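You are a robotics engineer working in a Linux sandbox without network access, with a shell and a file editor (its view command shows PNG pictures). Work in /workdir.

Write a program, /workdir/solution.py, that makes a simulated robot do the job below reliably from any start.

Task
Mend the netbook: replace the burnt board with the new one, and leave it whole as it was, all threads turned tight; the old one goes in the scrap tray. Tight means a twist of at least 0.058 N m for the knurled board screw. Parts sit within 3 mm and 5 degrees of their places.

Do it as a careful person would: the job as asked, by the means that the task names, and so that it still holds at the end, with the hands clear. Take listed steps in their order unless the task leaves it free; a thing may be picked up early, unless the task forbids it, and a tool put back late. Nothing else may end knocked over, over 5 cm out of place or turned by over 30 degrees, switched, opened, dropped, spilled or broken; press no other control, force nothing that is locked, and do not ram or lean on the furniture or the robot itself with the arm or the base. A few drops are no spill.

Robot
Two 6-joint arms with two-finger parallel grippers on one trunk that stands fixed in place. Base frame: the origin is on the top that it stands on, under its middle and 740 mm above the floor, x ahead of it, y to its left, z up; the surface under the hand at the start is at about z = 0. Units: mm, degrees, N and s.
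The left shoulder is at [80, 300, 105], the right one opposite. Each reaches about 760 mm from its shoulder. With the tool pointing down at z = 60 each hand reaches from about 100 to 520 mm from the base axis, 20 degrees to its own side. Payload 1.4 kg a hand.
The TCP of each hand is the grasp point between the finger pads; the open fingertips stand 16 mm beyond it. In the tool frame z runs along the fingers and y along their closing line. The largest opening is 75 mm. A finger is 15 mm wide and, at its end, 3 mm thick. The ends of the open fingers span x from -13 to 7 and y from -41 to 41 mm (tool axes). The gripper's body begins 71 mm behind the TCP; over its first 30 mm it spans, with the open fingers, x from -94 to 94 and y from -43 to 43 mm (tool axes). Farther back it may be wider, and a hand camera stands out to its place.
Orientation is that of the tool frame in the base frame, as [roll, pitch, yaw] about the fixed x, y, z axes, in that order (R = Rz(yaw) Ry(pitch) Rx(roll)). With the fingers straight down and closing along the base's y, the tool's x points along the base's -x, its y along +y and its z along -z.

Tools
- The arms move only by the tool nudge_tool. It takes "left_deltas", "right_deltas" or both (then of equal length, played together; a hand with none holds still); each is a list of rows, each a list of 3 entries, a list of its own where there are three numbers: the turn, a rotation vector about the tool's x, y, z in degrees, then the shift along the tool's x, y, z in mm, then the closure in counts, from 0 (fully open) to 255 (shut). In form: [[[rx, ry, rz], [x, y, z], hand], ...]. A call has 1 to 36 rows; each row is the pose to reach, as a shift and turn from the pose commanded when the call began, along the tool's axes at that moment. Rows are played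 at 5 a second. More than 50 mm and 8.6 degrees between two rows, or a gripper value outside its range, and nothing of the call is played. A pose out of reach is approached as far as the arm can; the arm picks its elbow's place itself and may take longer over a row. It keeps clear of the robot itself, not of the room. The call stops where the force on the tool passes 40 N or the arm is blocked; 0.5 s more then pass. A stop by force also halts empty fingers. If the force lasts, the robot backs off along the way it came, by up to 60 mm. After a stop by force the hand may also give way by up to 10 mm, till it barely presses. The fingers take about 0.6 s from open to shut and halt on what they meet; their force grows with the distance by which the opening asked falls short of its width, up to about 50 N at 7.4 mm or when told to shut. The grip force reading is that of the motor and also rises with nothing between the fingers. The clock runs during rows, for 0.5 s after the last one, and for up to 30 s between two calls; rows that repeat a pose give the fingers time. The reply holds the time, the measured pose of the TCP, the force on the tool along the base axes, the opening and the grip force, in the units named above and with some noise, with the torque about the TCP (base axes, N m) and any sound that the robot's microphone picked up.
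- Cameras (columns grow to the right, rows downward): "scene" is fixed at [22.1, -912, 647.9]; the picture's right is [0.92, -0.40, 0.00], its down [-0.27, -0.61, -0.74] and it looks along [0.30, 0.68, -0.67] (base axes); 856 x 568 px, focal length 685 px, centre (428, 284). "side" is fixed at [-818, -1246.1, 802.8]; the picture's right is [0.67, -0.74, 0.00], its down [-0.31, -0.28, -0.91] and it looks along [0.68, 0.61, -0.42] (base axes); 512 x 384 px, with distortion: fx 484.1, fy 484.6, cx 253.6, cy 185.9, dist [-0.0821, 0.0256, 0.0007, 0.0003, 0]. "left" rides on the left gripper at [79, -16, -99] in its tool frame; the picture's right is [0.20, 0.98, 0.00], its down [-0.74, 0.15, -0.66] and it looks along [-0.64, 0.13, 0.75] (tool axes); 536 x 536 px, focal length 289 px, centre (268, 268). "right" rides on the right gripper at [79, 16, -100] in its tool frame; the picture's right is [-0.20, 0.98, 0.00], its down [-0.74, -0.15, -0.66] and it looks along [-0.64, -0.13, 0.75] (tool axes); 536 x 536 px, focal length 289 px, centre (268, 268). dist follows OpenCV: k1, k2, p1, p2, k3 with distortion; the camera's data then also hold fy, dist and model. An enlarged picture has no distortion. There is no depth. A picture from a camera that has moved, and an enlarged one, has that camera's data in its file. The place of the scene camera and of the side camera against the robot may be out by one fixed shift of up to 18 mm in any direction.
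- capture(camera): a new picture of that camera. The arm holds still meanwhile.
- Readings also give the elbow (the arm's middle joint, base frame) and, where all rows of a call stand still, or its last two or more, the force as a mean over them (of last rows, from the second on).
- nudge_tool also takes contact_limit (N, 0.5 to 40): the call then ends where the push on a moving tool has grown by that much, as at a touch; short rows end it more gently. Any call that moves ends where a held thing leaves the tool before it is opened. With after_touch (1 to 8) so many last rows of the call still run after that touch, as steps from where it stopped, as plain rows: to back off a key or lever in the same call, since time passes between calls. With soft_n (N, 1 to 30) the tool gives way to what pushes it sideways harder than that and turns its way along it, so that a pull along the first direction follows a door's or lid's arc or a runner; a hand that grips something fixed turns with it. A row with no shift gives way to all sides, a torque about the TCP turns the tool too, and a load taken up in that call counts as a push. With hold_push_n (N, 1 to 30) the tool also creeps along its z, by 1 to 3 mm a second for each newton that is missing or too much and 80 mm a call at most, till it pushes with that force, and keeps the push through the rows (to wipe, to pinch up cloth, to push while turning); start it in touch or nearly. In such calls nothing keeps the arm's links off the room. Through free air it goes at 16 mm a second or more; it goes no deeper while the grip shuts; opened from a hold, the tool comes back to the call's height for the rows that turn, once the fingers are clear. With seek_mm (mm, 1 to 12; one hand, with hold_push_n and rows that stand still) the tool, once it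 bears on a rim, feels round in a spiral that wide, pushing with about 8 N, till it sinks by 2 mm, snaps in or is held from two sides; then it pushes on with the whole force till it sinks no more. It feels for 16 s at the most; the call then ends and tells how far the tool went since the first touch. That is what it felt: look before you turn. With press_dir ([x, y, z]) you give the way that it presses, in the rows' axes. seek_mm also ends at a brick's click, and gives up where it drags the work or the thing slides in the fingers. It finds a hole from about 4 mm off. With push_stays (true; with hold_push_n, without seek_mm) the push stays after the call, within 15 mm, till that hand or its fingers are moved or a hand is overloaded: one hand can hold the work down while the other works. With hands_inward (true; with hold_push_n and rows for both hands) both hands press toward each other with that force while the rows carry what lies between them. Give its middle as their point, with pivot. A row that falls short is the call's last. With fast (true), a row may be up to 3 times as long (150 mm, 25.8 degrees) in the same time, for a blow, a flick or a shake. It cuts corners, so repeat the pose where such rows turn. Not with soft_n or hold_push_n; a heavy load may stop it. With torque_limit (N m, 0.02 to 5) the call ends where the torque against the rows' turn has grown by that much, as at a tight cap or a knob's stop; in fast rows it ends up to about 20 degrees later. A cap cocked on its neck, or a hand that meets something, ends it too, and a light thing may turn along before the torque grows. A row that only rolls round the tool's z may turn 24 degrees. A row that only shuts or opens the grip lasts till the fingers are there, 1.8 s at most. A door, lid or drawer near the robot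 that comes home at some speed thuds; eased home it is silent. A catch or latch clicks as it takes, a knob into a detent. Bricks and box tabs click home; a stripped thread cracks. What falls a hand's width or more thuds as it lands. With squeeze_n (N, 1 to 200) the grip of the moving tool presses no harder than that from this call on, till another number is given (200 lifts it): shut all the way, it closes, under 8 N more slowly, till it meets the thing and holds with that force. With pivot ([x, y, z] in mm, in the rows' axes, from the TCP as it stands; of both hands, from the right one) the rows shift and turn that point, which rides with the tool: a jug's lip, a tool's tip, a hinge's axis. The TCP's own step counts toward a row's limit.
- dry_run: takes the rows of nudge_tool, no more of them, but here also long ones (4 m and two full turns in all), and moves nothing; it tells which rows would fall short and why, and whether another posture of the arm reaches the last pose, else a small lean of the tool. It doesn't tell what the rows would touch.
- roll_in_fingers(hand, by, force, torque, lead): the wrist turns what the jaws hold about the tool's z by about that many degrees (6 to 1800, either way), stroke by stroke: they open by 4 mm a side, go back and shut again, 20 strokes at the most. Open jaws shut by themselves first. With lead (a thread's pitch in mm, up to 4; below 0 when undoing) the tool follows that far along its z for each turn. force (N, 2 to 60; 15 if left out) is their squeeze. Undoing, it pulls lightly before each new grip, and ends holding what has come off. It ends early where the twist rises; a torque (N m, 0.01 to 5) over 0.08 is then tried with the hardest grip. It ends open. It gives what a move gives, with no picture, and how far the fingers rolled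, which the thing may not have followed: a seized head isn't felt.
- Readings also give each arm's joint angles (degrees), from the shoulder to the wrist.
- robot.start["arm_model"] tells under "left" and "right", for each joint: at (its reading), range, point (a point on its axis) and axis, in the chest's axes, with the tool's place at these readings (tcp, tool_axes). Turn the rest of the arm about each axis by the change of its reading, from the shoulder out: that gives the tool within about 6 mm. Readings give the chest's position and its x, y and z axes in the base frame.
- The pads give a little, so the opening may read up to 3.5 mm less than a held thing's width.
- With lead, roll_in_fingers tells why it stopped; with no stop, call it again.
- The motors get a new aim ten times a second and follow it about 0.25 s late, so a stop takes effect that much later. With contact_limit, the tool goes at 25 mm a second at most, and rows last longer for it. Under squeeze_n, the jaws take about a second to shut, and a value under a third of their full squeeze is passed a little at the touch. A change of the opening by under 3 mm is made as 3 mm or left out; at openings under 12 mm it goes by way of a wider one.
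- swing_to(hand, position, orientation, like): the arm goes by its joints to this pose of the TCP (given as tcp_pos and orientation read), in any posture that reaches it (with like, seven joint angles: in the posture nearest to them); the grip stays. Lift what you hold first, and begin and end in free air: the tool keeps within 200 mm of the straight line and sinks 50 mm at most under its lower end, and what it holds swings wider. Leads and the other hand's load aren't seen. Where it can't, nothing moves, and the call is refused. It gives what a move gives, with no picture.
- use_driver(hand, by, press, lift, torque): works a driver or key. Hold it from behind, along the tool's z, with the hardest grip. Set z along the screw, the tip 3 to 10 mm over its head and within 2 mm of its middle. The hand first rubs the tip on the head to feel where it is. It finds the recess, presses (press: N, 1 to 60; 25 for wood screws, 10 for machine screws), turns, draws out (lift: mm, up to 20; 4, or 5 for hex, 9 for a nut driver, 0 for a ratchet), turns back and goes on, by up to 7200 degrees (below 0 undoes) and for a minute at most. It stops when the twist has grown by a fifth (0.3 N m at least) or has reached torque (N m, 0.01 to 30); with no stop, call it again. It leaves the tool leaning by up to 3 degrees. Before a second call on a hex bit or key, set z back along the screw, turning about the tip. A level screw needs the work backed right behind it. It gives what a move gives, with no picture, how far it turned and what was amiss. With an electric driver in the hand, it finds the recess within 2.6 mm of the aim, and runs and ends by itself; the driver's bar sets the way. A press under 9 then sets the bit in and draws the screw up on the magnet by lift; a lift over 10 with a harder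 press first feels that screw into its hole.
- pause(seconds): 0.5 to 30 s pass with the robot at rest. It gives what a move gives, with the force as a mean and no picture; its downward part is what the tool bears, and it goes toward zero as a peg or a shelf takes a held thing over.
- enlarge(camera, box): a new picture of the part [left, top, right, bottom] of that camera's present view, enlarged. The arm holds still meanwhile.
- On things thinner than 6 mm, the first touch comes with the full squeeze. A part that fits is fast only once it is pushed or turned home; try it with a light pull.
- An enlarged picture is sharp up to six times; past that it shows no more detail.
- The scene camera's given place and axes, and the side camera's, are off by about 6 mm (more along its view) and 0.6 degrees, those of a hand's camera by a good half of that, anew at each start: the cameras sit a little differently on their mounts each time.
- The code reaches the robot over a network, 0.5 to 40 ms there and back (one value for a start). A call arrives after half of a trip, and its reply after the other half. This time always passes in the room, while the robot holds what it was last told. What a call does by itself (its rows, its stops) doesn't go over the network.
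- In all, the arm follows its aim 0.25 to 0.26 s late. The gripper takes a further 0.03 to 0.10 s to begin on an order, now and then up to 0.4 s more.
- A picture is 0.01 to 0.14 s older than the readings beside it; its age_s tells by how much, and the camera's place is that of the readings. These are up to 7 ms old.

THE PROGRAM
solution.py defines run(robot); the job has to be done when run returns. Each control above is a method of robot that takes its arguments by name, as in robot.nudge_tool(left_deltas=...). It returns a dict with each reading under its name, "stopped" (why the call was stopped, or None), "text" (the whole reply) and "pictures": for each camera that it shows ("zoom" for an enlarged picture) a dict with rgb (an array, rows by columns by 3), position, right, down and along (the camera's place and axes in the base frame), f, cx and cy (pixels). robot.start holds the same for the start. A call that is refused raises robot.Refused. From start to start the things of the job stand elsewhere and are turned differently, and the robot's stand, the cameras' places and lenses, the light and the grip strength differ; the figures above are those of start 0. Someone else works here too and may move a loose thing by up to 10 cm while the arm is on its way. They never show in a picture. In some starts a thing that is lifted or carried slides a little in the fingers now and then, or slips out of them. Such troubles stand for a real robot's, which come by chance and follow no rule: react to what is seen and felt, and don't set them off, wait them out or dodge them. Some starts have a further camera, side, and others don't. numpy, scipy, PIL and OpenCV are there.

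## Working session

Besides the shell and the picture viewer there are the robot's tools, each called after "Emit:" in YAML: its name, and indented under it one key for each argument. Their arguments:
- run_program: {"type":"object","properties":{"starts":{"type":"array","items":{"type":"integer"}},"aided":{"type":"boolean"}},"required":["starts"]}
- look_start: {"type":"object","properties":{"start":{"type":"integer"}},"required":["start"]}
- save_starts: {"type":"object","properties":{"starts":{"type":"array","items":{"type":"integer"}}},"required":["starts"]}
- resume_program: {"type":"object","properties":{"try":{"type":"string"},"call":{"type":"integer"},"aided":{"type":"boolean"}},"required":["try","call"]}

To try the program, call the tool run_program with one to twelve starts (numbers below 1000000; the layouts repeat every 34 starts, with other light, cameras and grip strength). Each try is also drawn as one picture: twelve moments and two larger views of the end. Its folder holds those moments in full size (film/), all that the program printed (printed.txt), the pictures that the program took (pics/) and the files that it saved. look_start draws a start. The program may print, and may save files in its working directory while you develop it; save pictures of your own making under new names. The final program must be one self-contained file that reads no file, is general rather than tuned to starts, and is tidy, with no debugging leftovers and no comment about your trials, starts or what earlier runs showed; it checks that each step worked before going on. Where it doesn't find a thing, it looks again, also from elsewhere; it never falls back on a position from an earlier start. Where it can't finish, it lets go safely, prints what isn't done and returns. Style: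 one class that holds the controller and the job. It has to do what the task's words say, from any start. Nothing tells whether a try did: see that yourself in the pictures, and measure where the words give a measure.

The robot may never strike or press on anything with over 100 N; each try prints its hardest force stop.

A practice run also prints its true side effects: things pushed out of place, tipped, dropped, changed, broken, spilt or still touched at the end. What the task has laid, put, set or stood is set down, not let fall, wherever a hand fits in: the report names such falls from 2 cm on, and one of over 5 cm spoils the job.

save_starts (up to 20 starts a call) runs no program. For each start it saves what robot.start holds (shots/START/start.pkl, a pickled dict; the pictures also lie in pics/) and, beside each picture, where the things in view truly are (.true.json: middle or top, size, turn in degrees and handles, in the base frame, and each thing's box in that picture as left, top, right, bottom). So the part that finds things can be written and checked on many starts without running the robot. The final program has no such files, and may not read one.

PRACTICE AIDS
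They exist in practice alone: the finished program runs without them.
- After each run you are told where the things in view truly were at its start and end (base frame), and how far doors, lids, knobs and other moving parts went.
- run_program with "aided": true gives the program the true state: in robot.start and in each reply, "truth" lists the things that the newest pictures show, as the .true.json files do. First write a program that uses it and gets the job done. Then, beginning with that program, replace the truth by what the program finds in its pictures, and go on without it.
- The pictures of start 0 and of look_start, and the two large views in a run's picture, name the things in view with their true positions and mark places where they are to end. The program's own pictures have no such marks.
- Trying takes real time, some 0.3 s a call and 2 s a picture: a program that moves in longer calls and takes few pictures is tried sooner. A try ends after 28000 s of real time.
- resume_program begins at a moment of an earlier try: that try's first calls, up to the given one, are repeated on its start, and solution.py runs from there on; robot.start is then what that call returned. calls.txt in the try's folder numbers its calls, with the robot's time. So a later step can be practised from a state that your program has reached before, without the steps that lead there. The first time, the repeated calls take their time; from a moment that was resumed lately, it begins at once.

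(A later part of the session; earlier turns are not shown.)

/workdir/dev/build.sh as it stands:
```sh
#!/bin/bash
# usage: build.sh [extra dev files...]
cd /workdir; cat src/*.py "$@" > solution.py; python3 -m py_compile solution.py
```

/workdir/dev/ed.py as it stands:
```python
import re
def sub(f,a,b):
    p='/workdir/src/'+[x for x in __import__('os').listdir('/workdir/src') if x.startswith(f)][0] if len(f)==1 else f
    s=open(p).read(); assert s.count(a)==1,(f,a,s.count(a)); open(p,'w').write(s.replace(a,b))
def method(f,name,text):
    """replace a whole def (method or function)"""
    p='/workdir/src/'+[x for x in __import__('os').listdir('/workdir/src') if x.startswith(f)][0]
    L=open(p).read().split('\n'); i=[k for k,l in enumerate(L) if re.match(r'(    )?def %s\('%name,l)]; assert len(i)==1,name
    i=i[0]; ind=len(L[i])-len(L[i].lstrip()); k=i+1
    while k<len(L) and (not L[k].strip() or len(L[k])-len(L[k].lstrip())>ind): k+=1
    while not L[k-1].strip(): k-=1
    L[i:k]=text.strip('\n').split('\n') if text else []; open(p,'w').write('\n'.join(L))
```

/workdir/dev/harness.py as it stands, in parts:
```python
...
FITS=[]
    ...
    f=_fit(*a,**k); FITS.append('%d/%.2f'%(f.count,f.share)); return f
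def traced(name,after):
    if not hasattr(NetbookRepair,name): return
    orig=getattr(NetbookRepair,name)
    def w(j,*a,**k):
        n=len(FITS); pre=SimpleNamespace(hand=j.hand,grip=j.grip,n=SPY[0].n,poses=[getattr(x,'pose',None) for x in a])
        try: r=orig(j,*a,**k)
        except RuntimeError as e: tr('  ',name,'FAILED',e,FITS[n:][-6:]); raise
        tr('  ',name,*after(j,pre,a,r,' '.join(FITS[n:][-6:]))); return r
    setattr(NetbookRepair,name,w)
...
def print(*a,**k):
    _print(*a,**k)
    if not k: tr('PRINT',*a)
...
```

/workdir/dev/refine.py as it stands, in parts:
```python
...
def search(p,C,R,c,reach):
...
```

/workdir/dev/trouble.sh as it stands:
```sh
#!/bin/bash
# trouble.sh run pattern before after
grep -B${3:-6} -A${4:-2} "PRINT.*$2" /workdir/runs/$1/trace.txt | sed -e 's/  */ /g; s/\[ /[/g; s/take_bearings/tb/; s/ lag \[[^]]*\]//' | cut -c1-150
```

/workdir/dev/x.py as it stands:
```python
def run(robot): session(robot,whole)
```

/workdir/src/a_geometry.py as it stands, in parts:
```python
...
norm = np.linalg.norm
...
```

Emit:
run_program:
  starts: [165,167,158,169,147,139,159,144]

```text
start 165: the program ran to its end; ended at 1118 s after 994 calls; force stops 0; side effects: none; picture: runs/025_start165/film.png
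truly, at the start (base frame, mm): new board middle [341.0, 20.0, 18.0], turned 44.0 degrees; knurled board screw middle [403.0, -167.0, 19.0], turned -90.0 degrees; knurled board screw middle [336.0, -167.0, 19.0], turned -90.0 degrees; knurled board screw middle [336.0, -272.0, 19.0], turned -90.0 degrees; netbook cooler middle [382.0, -303.0, 20.0], turned -90.0 degrees; netbook battery middle [289.0, -257.0, 18.0], turned -90.0 degrees; burnt board middle [366.0, -219.0, 21.0], turned -90.0 degrees; scrap top [511.0, -484.0, 4.0], turned -96.0 degrees; red power plug middle [292.0, 223.0, 6.0], turned 180.0 degrees; yellow network plug middle [327.0, 167.0, 7.0], turned 180.0 degrees; netbook leaflet middle [564.0, -156.0, 133.0], turned -92.0 degrees; wiring chart middle [603.0, 375.0, 133.0], turned -90.0 degrees; black power plug middle [222.0, 218.0, 6.0], turned 180.0 degrees; green data plug middle [257.0, 163.0, 5.0], turned 180.0 degrees; scrap tray middle [511.0, -484.0, 13.0], turned -96.0 degrees; blue data plug middle [187.0, 173.0, 5.0], turned 180.0 degrees
truly, at the end (base frame, mm): new board middle [366.0, -220.0, 21.0], turned -90.0 degrees; knurled board screw middle [403.0, -167.0, 19.0], turned 36.0 degrees; knurled board screw middle [336.0, -167.0, 19.0], turned 47.0 degrees; knurled board screw middle [336.0, -272.0, 19.0], turned 49.0 degrees; netbook cooler middle [382.0, -303.0, 20.0], turned -90.0 degrees; netbook battery middle [288.0, -257.0, 18.0], turned -90.0 degrees; burnt board middle [511.0, -483.0, 10.0], turned 85.0 degrees; scrap top [511.0, -484.0, 4.0], turned -96.0 degrees; red power plug middle [292.0, 223.0, 6.0], turned 180.0 degrees; yellow network plug middle [327.0, 167.0, 7.0], turned 180.0 degrees; wiring chart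 middle [603.0, 375.0, 133.0], turned -90.0 degrees; black power plug middle [222.0, 218.0, 6.0], turned 180.0 degrees; green data plug middle [257.0, 163.0, 5.0], turned 180.0 degrees; netbook leaflet middle [564.0, -156.0, 133.0], turned -92.0 degrees; foam pad middle [388.0, -22.0, 5.0], turned -87.0 degrees; blue data plug middle [187.0, 173.0, 5.0], turned 180.0 degrees
mended; twists [0.096, 0.146, 0.117]
real time 1253 cpu 67

start 167: the program ran to its end; ended at 1087 s after 929 calls; force stops 0; side effects: none; picture: runs/025_start167/film.png
truly, at the start (base frame, mm): new board middle [543.0, 37.0, 6.0], turned 146.0 degrees; knurled board screw middle [403.0, -167.0, 19.0], turned -90.0 degrees; knurled board screw middle [336.0, -167.0, 19.0], turned -90.0 degrees; knurled board screw middle [336.0, -272.0, 19.0], turned -90.0 degrees; netbook cooler middle [382.0, -303.0, 20.0], turned -90.0 degrees; netbook battery middle [289.0, -257.0, 18.0], turned -90.0 degrees; burnt board middle [366.0, -219.0, 21.0], turned -90.0 degrees; scrap top [368.0, -518.0, 4.0], turned -100.0 degrees; red power plug middle [292.0, 223.0, 6.0], turned 180.0 degrees; netbook leaflet middle [589.0, -268.0, 133.0], turned -91.0 degrees; yellow network plug middle [327.0, 167.0, 7.0], turned 180.0 degrees; wiring chart middle [603.0, 375.0, 133.0], turned -90.0 degrees; black power plug middle [222.0, 218.0, 6.0], turned 180.0 degrees; green data plug middle [257.0, 163.0, 5.0], turned 180.0 degrees; scrap tray middle [368.0, -518.0, 13.0], turned -100.0 degrees; blue data plug middle [187.0, 173.0, 5.0], turned 180.0 degrees
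truly, at the end (base frame, mm): new board middle [366.0, -219.0, 21.0], turned -90.0 degrees; knurled board screw middle [403.0, -168.0, 19.0], turned 46.0 degrees; knurled board screw middle [336.0, -168.0, 19.0], turned 52.0 degrees; knurled board screw middle [336.0, -272.0, 19.0], turned 58.0 degrees; netbook cooler middle [382.0, -303.0, 20.0], turned -90.0 degrees; netbook battery middle [288.0, -258.0, 18.0], turned -90.0 degrees; burnt board middle [367.0, -517.0, 10.0], turned 80.0 degrees; scrap top [368.0, -518.0, 4.0], turned -100.0 degrees; red power plug middle [292.0, 223.0, 6.0], turned 180.0 degrees; yellow network plug middle [327.0, 167.0, 7.0], turned 180.0 degrees; wiring chart middle [603.0, 375.0, 133.0], turned -90.0 degrees; black power plug middle [222.0, 218.0, 6.0], turned 180.0 degrees; green data plug middle [257.0, 163.0, 5.0], turned 180.0 degrees; netbook leaflet middle [589.0, -268.0, 133.0], turned -91.0 degrees; blue data plug middle [187.0, 173.0, 5.0], turned 180.0 degrees; foam pad middle [387.0, -5.0, 5.0], turned -90.0 degrees
mended; twists [0.116, 0.102, 0.124]
real time 1152 cpu 62

start 158: the program ran to its end; ended at 1102 s after 1006 calls; force stops 0; side effects: none; picture: runs/025_start158/film.png
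truly, at the start (base frame, mm): new board middle [370.0, -127.0, 17.0], turned 61.0 degrees; knurled board screw middle [403.0, -267.0, 19.0], turned -90.0 degrees; knurled board screw middle [336.0, -267.0, 19.0], turned -90.0 degrees; knurled board screw middle [336.0, -372.0, 19.0], turned -90.0 degrees; netbook cooler middle [382.0, -403.0, 20.0], turned -90.0 degrees; netbook battery middle [289.0, -357.0, 18.0], turned -90.0 degrees; burnt board middle [366.0, -319.0, 21.0], turned -90.0 degrees; scrap top [385.0, -619.0, 4.0], turned -103.0 degrees; netbook leaflet middle [594.0, -294.0, 133.0], turned -93.0 degrees; wiring chart middle [603.0, 275.0, 133.0], turned -90.0 degrees; foam pad middle [394.0, -115.0, 5.0], turned -92.0 degrees; red power plug middle [292.0, 123.0, 6.0], turned 180.0 degrees; yellow network plug middle [327.0, 67.0, 7.0], turned 180.0 degrees; black power plug middle [222.0, 118.0, 6.0], turned 180.0 degrees; green data plug middle [257.0, 63.0, 5.0], turned 180.0 degrees; blue data plug middle [187.0, 73.0, 5.0], turned 180.0 degrees
truly, at the end (base frame, mm): new board middle [366.0, -319.0, 21.0], turned -90.0 degrees; knurled board screw middle [336.0, -267.0, 19.0], turned 46.0 degrees; knurled board screw middle [336.0, -371.0, 19.0], turned 47.0 degrees; netbook cooler middle [382.0, -403.0, 20.0], turned -90.0 degrees; netbook battery middle [288.0, -357.0, 18.0], turned -90.0 degrees; burnt board middle [391.0, -622.0, 10.0], turned 77.0 degrees; scrap top [385.0, -619.0, 4.0], turned -103.0 degrees; wiring chart middle [603.0, 275.0, 133.0], turned -90.0 degrees; netbook leaflet middle [594.0, -294.0, 133.0], turned -93.0 degrees; foam pad middle [394.0, -115.0, 5.0], turned -92.0 degrees; yellow network plug middle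 [327.0, 67.0, 7.0], turned 180.0 degrees; black power plug middle [222.0, 118.0, 6.0], turned 180.0 degrees; scrap tray middle [385.0, -619.0, 13.0], turned -103.0 degrees; blue data plug middle [187.0, 73.0, 5.0], turned 180.0 degrees
mended; twists [0.108, 0.103, 0.101]
real time 1253 cpu 64

start 169: the program ran to its end; ended at 1094 s after 1010 calls; force stops 0; side effects: none; picture: runs/025_start169/film.png
truly, at the start (base frame, mm): new board middle [466.0, 37.0, 13.0], turned 84.0 degrees; knurled board screw middle [403.0, -167.0, 19.0], turned -90.0 degrees; knurled board screw middle [336.0, -167.0, 19.0], turned -90.0 degrees; knurled board screw middle [336.0, -272.0, 19.0], turned -90.0 degrees; netbook cooler middle [382.0, -303.0, 20.0], turned -90.0 degrees; netbook battery middle [289.0, -257.0, 18.0], turned -90.0 degrees; burnt board middle [366.0, -219.0, 21.0], turned -90.0 degrees; scrap top [353.0, -546.0, 4.0], turned -86.0 degrees; netbook leaflet middle [581.0, -272.0, 133.0], turned -90.0 degrees; yellow network plug middle [327.0, 167.0, 7.0], turned 180.0 degrees; wiring chart middle [603.0, 375.0, 133.0], turned -90.0 degrees; scrap tray middle [353.0, -546.0, 13.0], turned -86.0 degrees; foam pad middle [390.0, -25.0, 5.0], turned -85.0 degrees
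truly, at the end (base frame, mm): new board middle [366.0, -219.0, 21.0], turned -90.0 degrees; knurled board screw middle [403.0, -168.0, 19.0], turned 44.0 degrees; knurled board screw middle [336.0, -167.0, 19.0], turned 45.0 degrees; knurled board screw middle [336.0, -271.0, 19.0], turned 62.0 degrees; netbook cooler middle [382.0, -303.0, 20.0], turned -90.0 degrees; netbook battery middle [289.0, -258.0, 18.0], turned -90.0 degrees; burnt board middle [354.0, -548.0, 10.0], turned -86.0 degrees; scrap top [353.0, -546.0, 4.0], turned -86.0 degrees; yellow network plug middle [327.0, 167.0, 7.0], turned 180.0 degrees; wiring chart middle [603.0, 375.0, 133.0], turned -90.0 degrees; netbook leaflet middle [581.0, -272.0, 133.0], turned -90.0 degrees; foam pad middle [390.0, -25.0, 5.0], turned -85.0 degrees; scrap tray middle [353.0, -546.0, 13.0], turned -86.0 degrees
mended; twists [0.109, 0.107, 0.147]
real time 1240 cpu 80

start 147: the program ran to its end; ended at 1152 s after 979 calls; force stops 0; side effects: none; picture: runs/025_start147/film.png
truly, at the start (base frame, mm): new board middle [470.0, 31.0, 16.0], turned 133.0 degrees; knurled board screw middle [403.0, -167.0, 19.0], turned -90.0 degrees; knurled board screw middle [336.0, -167.0, 19.0], turned -90.0 degrees; knurled board screw middle [336.0, -272.0, 19.0], turned -90.0 degrees; netbook cooler middle [382.0, -303.0, 20.0], turned -90.0 degrees; netbook battery middle [289.0, -257.0, 18.0], turned -90.0 degrees; burnt board middle [366.0, -219.0, 21.0], turned -90.0 degrees; scrap top [370.0, -529.0, 4.0], turned -100.0 degrees; red power plug middle [292.0, 223.0, 6.0], turned 180.0 degrees; yellow network plug middle [327.0, 167.0, 7.0], turned 180.0 degrees; netbook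 leaflet middle [596.0, -342.0, 133.0], turned -89.0 degrees; wiring chart middle [603.0, 375.0, 133.0], turned -90.0 degrees; black power plug middle [222.0, 218.0, 6.0], turned 180.0 degrees; green data plug middle [257.0, 163.0, 5.0], turned 180.0 degrees; scrap tray middle [370.0, -529.0, 13.0], turned -100.0 degrees; blue data plug middle [187.0, 173.0, 5.0], turned 180.0 degrees
truly, at the end (base frame, mm): new board middle [366.0, -220.0, 21.0], turned -90.0 degrees; knurled board screw middle [403.0, -167.0, 19.0], turned 43.0 degrees; knurled board screw middle [336.0, -167.0, 19.0], turned 46.0 degrees; knurled board screw middle [336.0, -271.0, 19.0], turned 51.0 degrees; netbook cooler middle [382.0, -303.0, 20.0], turned -90.0 degrees; netbook battery middle [288.0, -257.0, 18.0], turned -90.0 degrees; burnt board middle [371.0, -531.0, 10.0], turned 80.0 degrees; scrap top [370.0, -529.0, 4.0], turned -100.0 degrees; red power plug middle [292.0, 223.0, 6.0], turned 180.0 degrees; yellow network plug middle [327.0, 167.0, 7.0], turned 180.0 degrees; wiring chart middle [603.0, 375.0, 133.0], turned -90.0 degrees; black power plug middle [222.0, 218.0, 6.0], turned 180.0 degrees; green data plug middle [257.0, 163.0, 5.0], turned 180.0 degrees; blue data plug middle [187.0, 173.0, 5.0], turned 180.0 degrees; netbook leaflet middle [596.0, -342.0, 133.0], turned -89.0 degrees; foam pad middle [451.0, -22.0, 5.0], turned -91.0 degrees
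mended; twists [0.138, 0.102, 0.107]
real time 1226 cpu 76

start 139: the program ran to its end; ended at 1091 s after 958 calls; force stops 0; side effects: none; picture: runs/025_start139/film.png
truly, at the start (base frame, mm): new board middle [297.0, -138.0, 18.0], turned -20.0 degrees; knurled board screw middle [403.0, -267.0, 19.0], turned -90.0 degrees; knurled board screw middle [336.0, -267.0, 19.0], turned -90.0 degrees; knurled board screw middle [336.0, -372.0, 19.0], turned -90.0 degrees; netbook cooler middle [382.0, -403.0, 20.0], turned -90.0 degrees; netbook battery middle [289.0, -357.0, 18.0], turned -90.0 degrees; burnt board middle [366.0, -319.0, 21.0], turned -90.0 degrees; scrap top [374.0, -620.0, 4.0], turned -90.0 degrees; wiring chart middle [603.0, 275.0, 133.0], turned -90.0 degrees; netbook leaflet middle [593.0, -393.0, 133.0], turned -92.0 degrees; foam pad middle [387.0, -105.0, 5.0], turned -90.0 degrees; red power plug middle [292.0, 123.0, 6.0], turned 180.0 degrees; black power plug middle [222.0, 118.0, 6.0], turned 180.0 degrees; green data plug middle [257.0, 63.0, 5.0], turned 180.0 degrees; blue data plug middle [187.0, 73.0, 5.0], turned 180.0 degrees; scrap tray middle [374.0, -620.0, 13.0], turned -90.0 degrees
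truly, at the end (base frame, mm): new board middle [366.0, -319.0, 21.0], turned -90.0 degrees; knurled board screw middle [403.0, -268.0, 19.0], turned 52.0 degrees; knurled board screw middle [336.0, -268.0, 19.0], turned 57.0 degrees; knurled board screw middle [336.0, -371.0, 19.0], turned 28.0 degrees; netbook cooler middle [382.0, -403.0, 20.0], turned -90.0 degrees; netbook battery middle [289.0, -358.0, 18.0], turned -90.0 degrees; burnt board middle [374.0, -620.0, 10.0], turned -90.0 degrees; scrap top [374.0, -620.0, 4.0], turned -90.0 degrees; wiring chart middle [603.0, 275.0, 133.0], turned -90.0 degrees; netbook leaflet middle [593.0, -393.0, 133.0], turned -92.0 degrees; foam pad middle [387.0, -105.0, 5.0], turned -90.0 degrees; black power plug middle [222.0, 118.0, 6.0], turned 180.0 degrees; scrap tray middle [374.0, -620.0, 13.0], turned -90.0 degrees; green data plug middle [257.0, 63.0, 5.0], turned 180.0 degrees; blue data plug middle [187.0, 73.0, 5.0], turned 180.0 degrees
mended; twists [0.124, 0.126, 0.096]
real time 1230 cpu 64

start 159: the program ran to its end; ended at 1038 s after 937 calls; force stops 0; side effects: none; picture: runs/025_start159/film.png
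truly, at the start (base frame, mm): new board middle [129.0, -112.0, 6.0], turned -114.0 degrees; knurled board screw middle [353.0, -217.0, 19.0], turned -90.0 degrees; knurled board screw middle [286.0, -217.0, 19.0], turned -90.0 degrees; knurled board screw middle [286.0, -322.0, 19.0], turned -90.0 degrees; netbook cooler middle [332.0, -353.0, 20.0], turned -90.0 degrees; netbook battery middle [239.0, -307.0, 18.0], turned -90.0 degrees; burnt board middle [316.0, -269.0, 21.0], turned -90.0 degrees; scrap top [333.0, -573.0, 4.0], turned -84.0 degrees; netbook leaflet middle [548.0, -315.0, 133.0], turned -88.0 degrees; wiring chart middle [553.0, 325.0, 133.0], turned -90.0 degrees; red power plug middle [242.0, 173.0, 6.0], turned 180.0 degrees; yellow network plug middle [277.0, 117.0, 7.0], turned 180.0 degrees; foam pad middle [337.0, -55.0, 5.0], turned -90.0 degrees; black power plug middle [172.0, 168.0, 6.0], turned 180.0 degrees; green data plug middle [207.0, 113.0, 5.0], turned 180.0 degrees; scrap tray middle [333.0, -573.0, 13.0], turned -84.0 degrees
truly, at the end (base frame, mm): new board middle [316.0, -270.0, 21.0], turned -90.0 degrees; knurled board screw middle [353.0, -217.0, 19.0], turned 42.0 degrees; knurled board screw middle [286.0, -217.0, 19.0], turned 37.0 degrees; knurled board screw middle [286.0, -322.0, 19.0], turned 34.0 degrees; netbook cooler middle [332.0, -353.0, 20.0], turned -90.0 degrees; netbook battery middle [238.0, -308.0, 18.0], turned -90.0 degrees; burnt board middle [335.0, -574.0, 10.0], turned -84.0 degrees; scrap top [333.0, -573.0, 4.0], turned -84.0 degrees; wiring chart middle [553.0, 325.0, 133.0], turned -90.0 degrees; red power plug middle [242.0, 173.0, 6.0], turned 180.0 degrees; yellow network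 plug middle [277.0, 117.0, 7.0], turned 180.0 degrees; netbook leaflet middle [548.0, -315.0, 133.0], turned -88.0 degrees; foam pad middle [337.0, -55.0, 5.0], turned -90.0 degrees; scrap tray middle [333.0, -573.0, 13.0], turned -84.0 degrees; black power plug middle [172.0, 168.0, 6.0], turned 180.0 degrees; green data plug middle [207.0, 113.0, 5.0], turned 180.0 degrees
mended; twists [0.135, 0.158, 0.105]
real time 1113 cpu 64

start 144: the program ran to its end; ended at 1105 s after 973 calls; force stops 0; side effects: none; picture: runs/025_start144/film.png
truly, at the start (base frame, mm): new board middle [204.0, -110.0, 18.0], turned 131.0 degrees; knurled board screw middle [303.0, -267.0, 19.0], turned -90.0 degrees; knurled board screw middle [236.0, -267.0, 19.0], turned -90.0 degrees; knurled board screw middle [236.0, -372.0, 19.0], turned -90.0 degrees; netbook cooler middle [282.0, -403.0, 20.0], turned -90.0 degrees; netbook battery middle [189.0, -357.0, 18.0], turned -90.0 degrees; burnt board middle [266.0, -319.0, 21.0], turned -90.0 degrees; scrap top [237.0, -627.0, 4.0], turned -96.0 degrees; wiring chart middle [503.0, 275.0, 133.0], turned -90.0 degrees; scrap tray middle [237.0, -627.0, 13.0], turned -96.0 degrees; red power plug middle [192.0, 123.0, 6.0], turned 180.0 degrees; yellow network plug middle [227.0, 67.0, 7.0], turned 180.0 degrees; netbook leaflet middle [494.0, -429.0, 133.0], turned -88.0 degrees; black power plug middle [122.0, 118.0, 6.0], turned 180.0 degrees; green data plug middle [157.0, 63.0, 5.0], turned 180.0 degrees; foam pad middle [306.0, -101.0, 5.0], turned -85.0 degrees
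truly, at the end (base frame, mm): new board middle [266.0, -319.0, 21.0], turned -90.0 degrees; knurled board screw middle [303.0, -267.0, 19.0], turned 49.0 degrees; knurled board screw middle [236.0, -267.0, 19.0], turned 55.0 degrees; knurled board screw middle [236.0, -372.0, 19.0], turned 54.0 degrees; netbook cooler middle [282.0, -403.0, 20.0], turned -90.0 degrees; netbook battery middle [188.0, -357.0, 18.0], turned -90.0 degrees; burnt board middle [236.0, -627.0, 10.0], turned -96.0 degrees; scrap top [237.0, -627.0, 4.0], turned -96.0 degrees; wiring chart middle [503.0, 275.0, 133.0], turned -90.0 degrees; netbook leaflet middle [494.0, -429.0, 133.0], turned -88.0 degrees; scrap tray middle [237.0, -627.0, 13.0], turned -96.0 degrees; foam pad middle [306.0, -101.0, 5.0], turned -85.0 degrees; red power plug middle [192.0, 123.0, 6.0], turned 180.0 degrees; yellow network plug middle [227.0, 67.0, 7.0], turned 180.0 degrees; black power plug middle [122.0, 118.0, 6.0], turned 180.0 degrees; green data plug middle [157.0, 63.0, 5.0], turned 180.0 degrees
Trouble in scrapping the burnt board: the burnt board slipped out of the fingers.
mended; twists [0.118, 0.103, 0.158]
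real time 1188 cpu 71
```

```bash
cd /workdir; dev/trouble.sh 025_start144 slipped 8 22; grep -h '!!' runs/025_*/trace.txt | sed 's/^[0-9]* //; s/[0-9.]\+/N/g' | sort | uniq -c | sort -rn | head; grep -h '??' runs/025_*/trace.txt | sed 's/^[0-9]* //; s/[0-9.]\+/N/g' | cut -c1-150| sort | uniq -c | sort -rn | head
```

```text
442 refit burnt board 254/0.71 122/0.34 254/0.71 156/0.43 254/0.71 254/0.71 [0.01 -0.02 -0.02 -0.05 -0. 0.05] at [35.02 47.92 15.65 0.51 0.12]
442 line_up calls 3 [0.37 -0.42 1.58 0.03 -0.07 -0.15]
443 hold burnt board 11.5 33.8
445 refit burnt board 240/0.70 98/0.28 240/0.70 233/0.68 162/0.48 234/0.68 [-0.15 0.24 -0.04 -0. -0.18 0.11] at [36.57 48.23 28.49 0.58 0.33]
445 tb 213/0.66 137/0.43 197/0.64 206/0.64 122/0.38 220/0.68 [-0.03 -0.78 -0.46 0.06 0.09 -0.22] at [44.34 60.15 44.56 0.35 -89.85]
446 !! None stopped in row 7 (right hand): the held thing left the tool; the commanded pose is now the measured one
446 ?? ['stopped in row 7 (right hand): the held thing left the tool; the commanded pose is now the measured one']
446 travel FAILED the burnt board slipped out of the fingers []
446 PRINT Trouble in scrapping the burnt board: the burnt board slipped out of the fingers.
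448 travel [11.78 -269.65 110. 0. -61.42] miss [0.43 0.99 0.96] F [-3.4, 7.8, -2.9]
450 spot scrap tray True 74/0.63 74/0.63 74/0.63 74/0.63 74/0.63 137/1.00 [7.16 -261.64 3.04 0.37 -6.13]
451 travel [81.91 -81.59 110. 0. -29.94] miss [-0.1 -1.11 0.19] F [-5.0, 3.2, -2.3]
452 spot burnt board True 301/0.80 301/0.80 135/0.37 301/0.80 301/0.80 301/0.80 [63.28 -25.47 19.27 5.8 -11.01]
454 travel [72.62 -29.03 110. 0. -20.86] miss [1.03 -0.84 1.24] F [3.8, -2.3, 1.0]
455 spot burnt board True 349/0.77 349/0.77 126/0.28 349/0.77 349/0.77 349/0.77 [63.1 -25.87 19.36 6.13 -11.15]
457 travel [71.85 -16.73 71.02 6.13 -101.46] miss [1.36 1.16 0.41] F [4.3, -1.8, 0.7]
458 tb 191/0.79 194/0.80 193/0.79 107/0.46 192/0.79 193/0.79 [-1.06 -0.93 -0.36 0.58 -0.04 -0.02] at [69.43 -18.83 70.25 6.36 -101.33]
458 refit burnt board 336/0.77 338/0.77 336/0.77 172/0.39 336/0.77 336/0.77 [-0.35 -0.63 -0.28 0.45 -0.09 -0.11] at [62.76 -26.5 19.08 6.5 -11.25]
460 tb 134/0.80 134/0.80 131/0.78 134/0.80 134/0.80 134/0.81 [-1.85 -0.9 -0.51 -0.51 -0.27 -0.26] at [69.17 -18.5 53.38 6.25 -101.66]
460 refit burnt board 289/0.81 97/0.25 289/0.81 164/0.45 290/0.81 289/0.81 [-1.47 0.05 -0.67 -0.39 -0.08 0.16] at [61.29 -26.45 18.41 6.3 -11.08]
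462 tb 160/0.80 157/0.78 160/0.80 160/0.80 160/0.80 162/0.81 [2.12 0.98 0.65 -0.02 0.29 0.16] at [72.47 -16.24 52.85 5.98 -101.29]
462 refit burnt board 288/0.77 288/0.77 61/0.18 288/0.77 156/0.43 288/0.77 [1.78 0.84 0.76 0.06 0.22 0.08] at [63.07 -25.61 19.17 6.18 -11.02]
462 line_up calls 3 [-0.66 -0.25 0.99 -0.04 -0.31 -0.05]
464 tb 140/0.77 140/0.78 140/0.77 140/0.77 140/0.77 137/0.78 [0.17 -0.24 -0.24 -0.01 0.11 -0.03] at [72.21 -16.16 40.05 5.96 -101.32]
464 refit burnt board 263/0.73 263/0.73 264/0.73 143/0.39 137/0.38 264/0.73 [-0.06 -0.09 -0.15 -0.07 0.05 -0.06] at [63.01 -25.71 19.02 6.09 -11.08]
464 line_up calls 1 [-0.42 -0.42 -1.38 -0.08 -0.27 -0.07]
465 hold burnt board 11.5 34.2
467 refit burnt board 237/0.68 237/0.68 237/0.68 237/0.68 120/0.36 237/0.68 [0.22 -0.4 0. -0.01 -0.04 0.01] at [63.57 -26.14 31.68 6.12 -11.06]
467 tb 180/0.82 180/0.82 180/0.82 180/0.82 180/0.82 180/0.82 [-0.11 0.07 -0.88 0.07 0.18 -0. ] at [72.43 -16.51 50.53 5.82 -101.32]
468 travel [16.62 -249.69 65.19 0.53 -96.11] miss [-0.81 2.14 -0.23] F [0.7, -1.6, 0.1]
469 refit burnt board 225/0.65 225/0.65 93/0.27 225/0.65 122/0.36 226/0.66 [-0.01 -0.04 -0.03 0.02 -0. 0. ] at [7.94 -263.77 47.24 0.63 -6.66]
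     25 !! None stopped in row N (right hand): the torque grew by the amount asked; the commanded pose is now the measured one
     16 !! snap None
     16 !! pop None
      1 !! None stopped in row N (right hand): the held thing left the tool; the commanded pose is now the measured one
     25 ?? ['stopped in row N (right hand): the torque grew by the amount asked; the commanded pose is now the measured one']
      3 ?? ['right hand would fall short: row N, N (row N: joint N at its end (N is at the shoulder); short by N mm and N degrees; another posture of the arm 
      1 ?? ['stopped in row N (right hand): the held thing left the tool; the commanded pose is now the measured one']
      1 ?? ['right hand would fall short: row N, N, N, N (row N: joint N at its end (N is at the shoulder); short by N mm and N degrees; another posture of th
```

View /workdir/runs/025_start144/film.png

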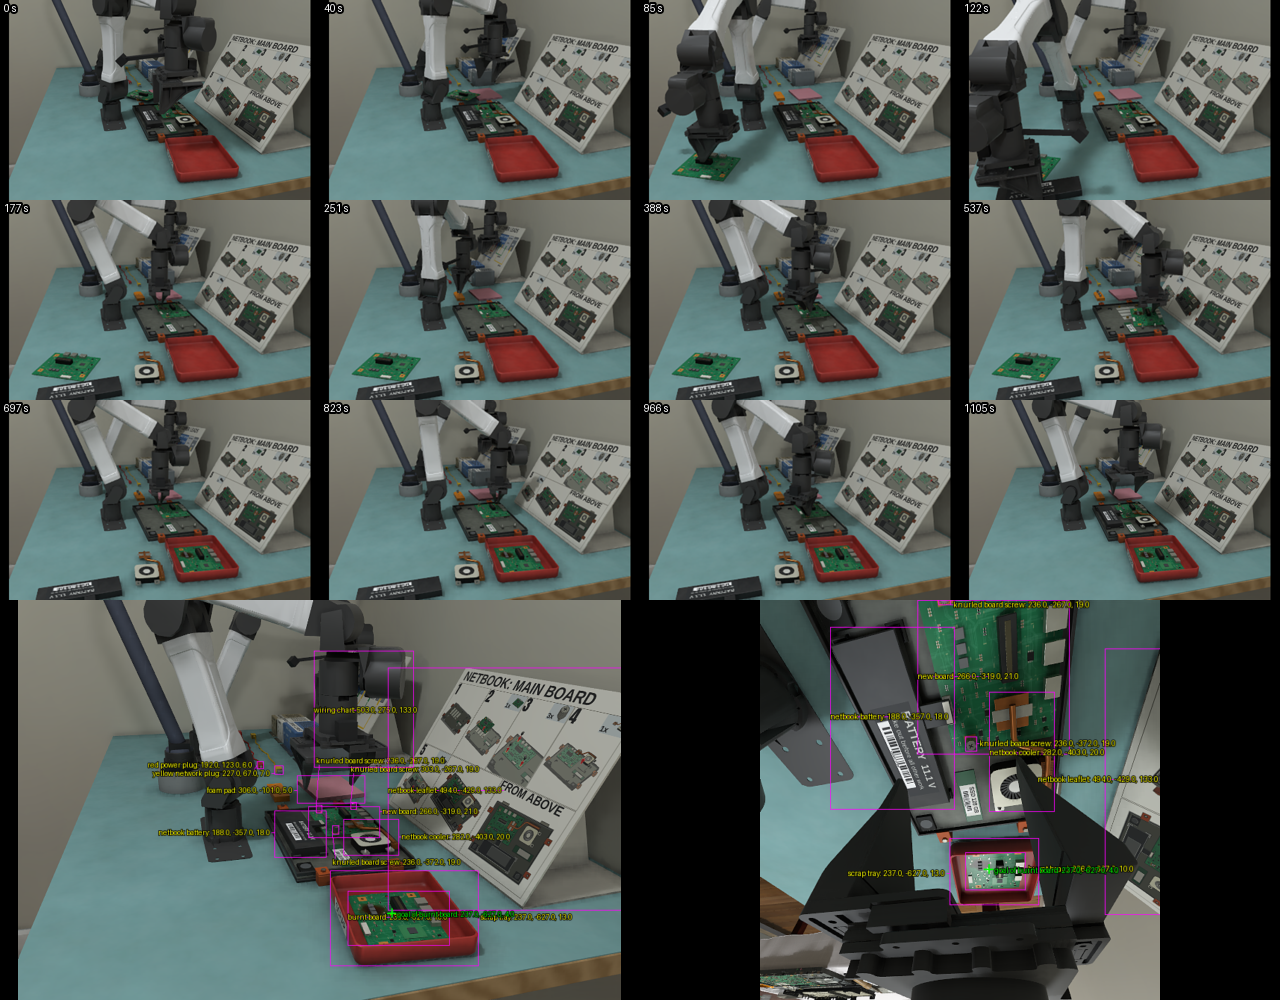

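```bash
cd /workdir; cat > dev/margins.py <<'E'
import re,glob,sys,pickle,numpy as np
np.set_printoptions(precision=1,suppress=True,linewidth=200)
for d in sorted(glob.glob('/workdir/runs/%s_*'%sys.argv[1])):
    L=open(d+'/trace.txt').read().split('\n'); step=''; touches={}; p=False; lu=[]; parks=[]
    for l in L:
        if '====' in l: step=l.split('==== ')[1]
        if ' press ' in l: p=True
        elif 'see_head' in l and p and 'at [' in l:
            z=float(l.split('at [')[1].split(']')[0].split()[2]); touches.setdefault(step,[]).append(z); p=False
        elif 'travel' in l: p=False
        m=re.search(r'line_up calls (\d+)',l)
        if m: lu.append((int(m[1])+1)//2)
        m=re.search(r'free_place \[(.*)\] (\S+)',l)
        if m: parks.append((np.array(m[1].split(),float),float(m[2])))
    st=pickle.load(open(sorted(glob.glob(d+'/state_*'))[0],'rb')); sh=(st['base']@np.r_[st['anchors'][0],1])[:2]
    log=pickle.load(open(d+'/log.pkl','rb')); F=[(np.linalg.norm(e['reply']['right_contact_force']),e['n']) for e in log if 'right_contact_force' in e['reply']]
    print(d[-3:],' '.join(k[0]+k[-1]+':'+','.join('%.1f'%(z-v[0]) for z in v[1:]) for k,v in touches.items()),'| lu',sorted(lu)[-3:],'| park',[(int(np.linalg.norm(p[:2]-sh)),int(np.degrees(np.arctan2(*(p[:2]-sh)[::-1]))),int(r)) for p,r in parks],'F %.0f@%d'%max(F))
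E
python3 dev/margins.py 025; sed -i "s/' '.join(FITS\[n:\]\[-6:\])/' '.join(FITS[n:][-3:])/" dev/harness.py; python3 - <<'E'
exec(open('/workdir/dev/ed.py').read())
sub('/workdir/dev/harness.py',"def traced(name,after):","""_best=best_fit
def best_fit(*a,**k):
    n=len(FITS); f=_best(*a,**k); first=FITS[n]; del FITS[n:]; s='%d/%.2f'%(f.count,f.share); FITS.append(s if s==first else first+'>'+s); return f
def traced(name,after):""")
E
dev/build.sh dev/harness.py dev/x.py; python3 -c "print([170+l for l in (0,1,4,9,12,13,14,16,18,19,20,25,27,28,30,32)])"
```

```text
139 u1:-6.0 u2:-5.9 u3:-6.0 s1:-2.8 s2:-3.0 s3:-3.0 | lu [6, 6, 6] | park [(383, -99, 22), (355, -59, 22), (286, -72, 24)] F 18@902
144 u1:-6.0 u2:-5.9 u3:-5.9 s1:-3.0 s2:-2.9 s3:-3.0 | lu [4, 4, 5] | park [(300, -117, 26), (398, -105, 22), (356, -84, 22)] F 17@916
147 u1:-5.9 u2:-5.8 u3:-6.0 s1:-3.1 s2:-2.9 s3:-3.1 | lu [4, 4, 7] | park [(286, -99, 21), (342, 63, 22), (302, -71, 24), (231, 68, 19)] F 18@969
158 u1:-6.1 u2:-5.9 u3:-0.2,-5.9 s1:-3.3 s2:-3.1 s3:0.1,-2.9 | lu [6, 8, 10] | park [(371, -96, 24), (384, -56, 24), (302, -75, 23)] F 20@951
159 u1:-6.0 u2:-6.0 u3:-5.9 s1:-2.6 s2:-2.9 s3:0.0,-3.0 | lu [4, 5, 6] | park [(287, -107, 23), (357, -101, 22)] F 21@881
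165 u1:-6.1 u2:-5.7 u3:-0.2,-0.1,-6.1 s1:-3.1 s2:0.0,-3.0 s3:-2.9 | lu [6, 7, 8] | park [(284, -78, 22), (313, -51, 22), (371, -35, 23)] F 21@934
167 u1:-6.0 u2:-5.7 u3:-6.0 s1:-3.2 s2:-3.1 s3:-2.9 | lu [6, 6, 8] | park [(284, -66, 27), (286, -102, 22), (300, 59, 22)] F 18@872
169 u1:-5.9 u2:-5.8 u3:-6.0 s1:-3.1 s2:-3.0 s3:0.0,-2.9 | lu [6, 7, 9] | park [(286, -78, 26), (299, 66, 23), (330, -60, 13)] F 19@954
[170, 171, 174, 179, 182, 183, 184, 186, 188, 189, 190, 195, 197, 198, 200, 202]
```

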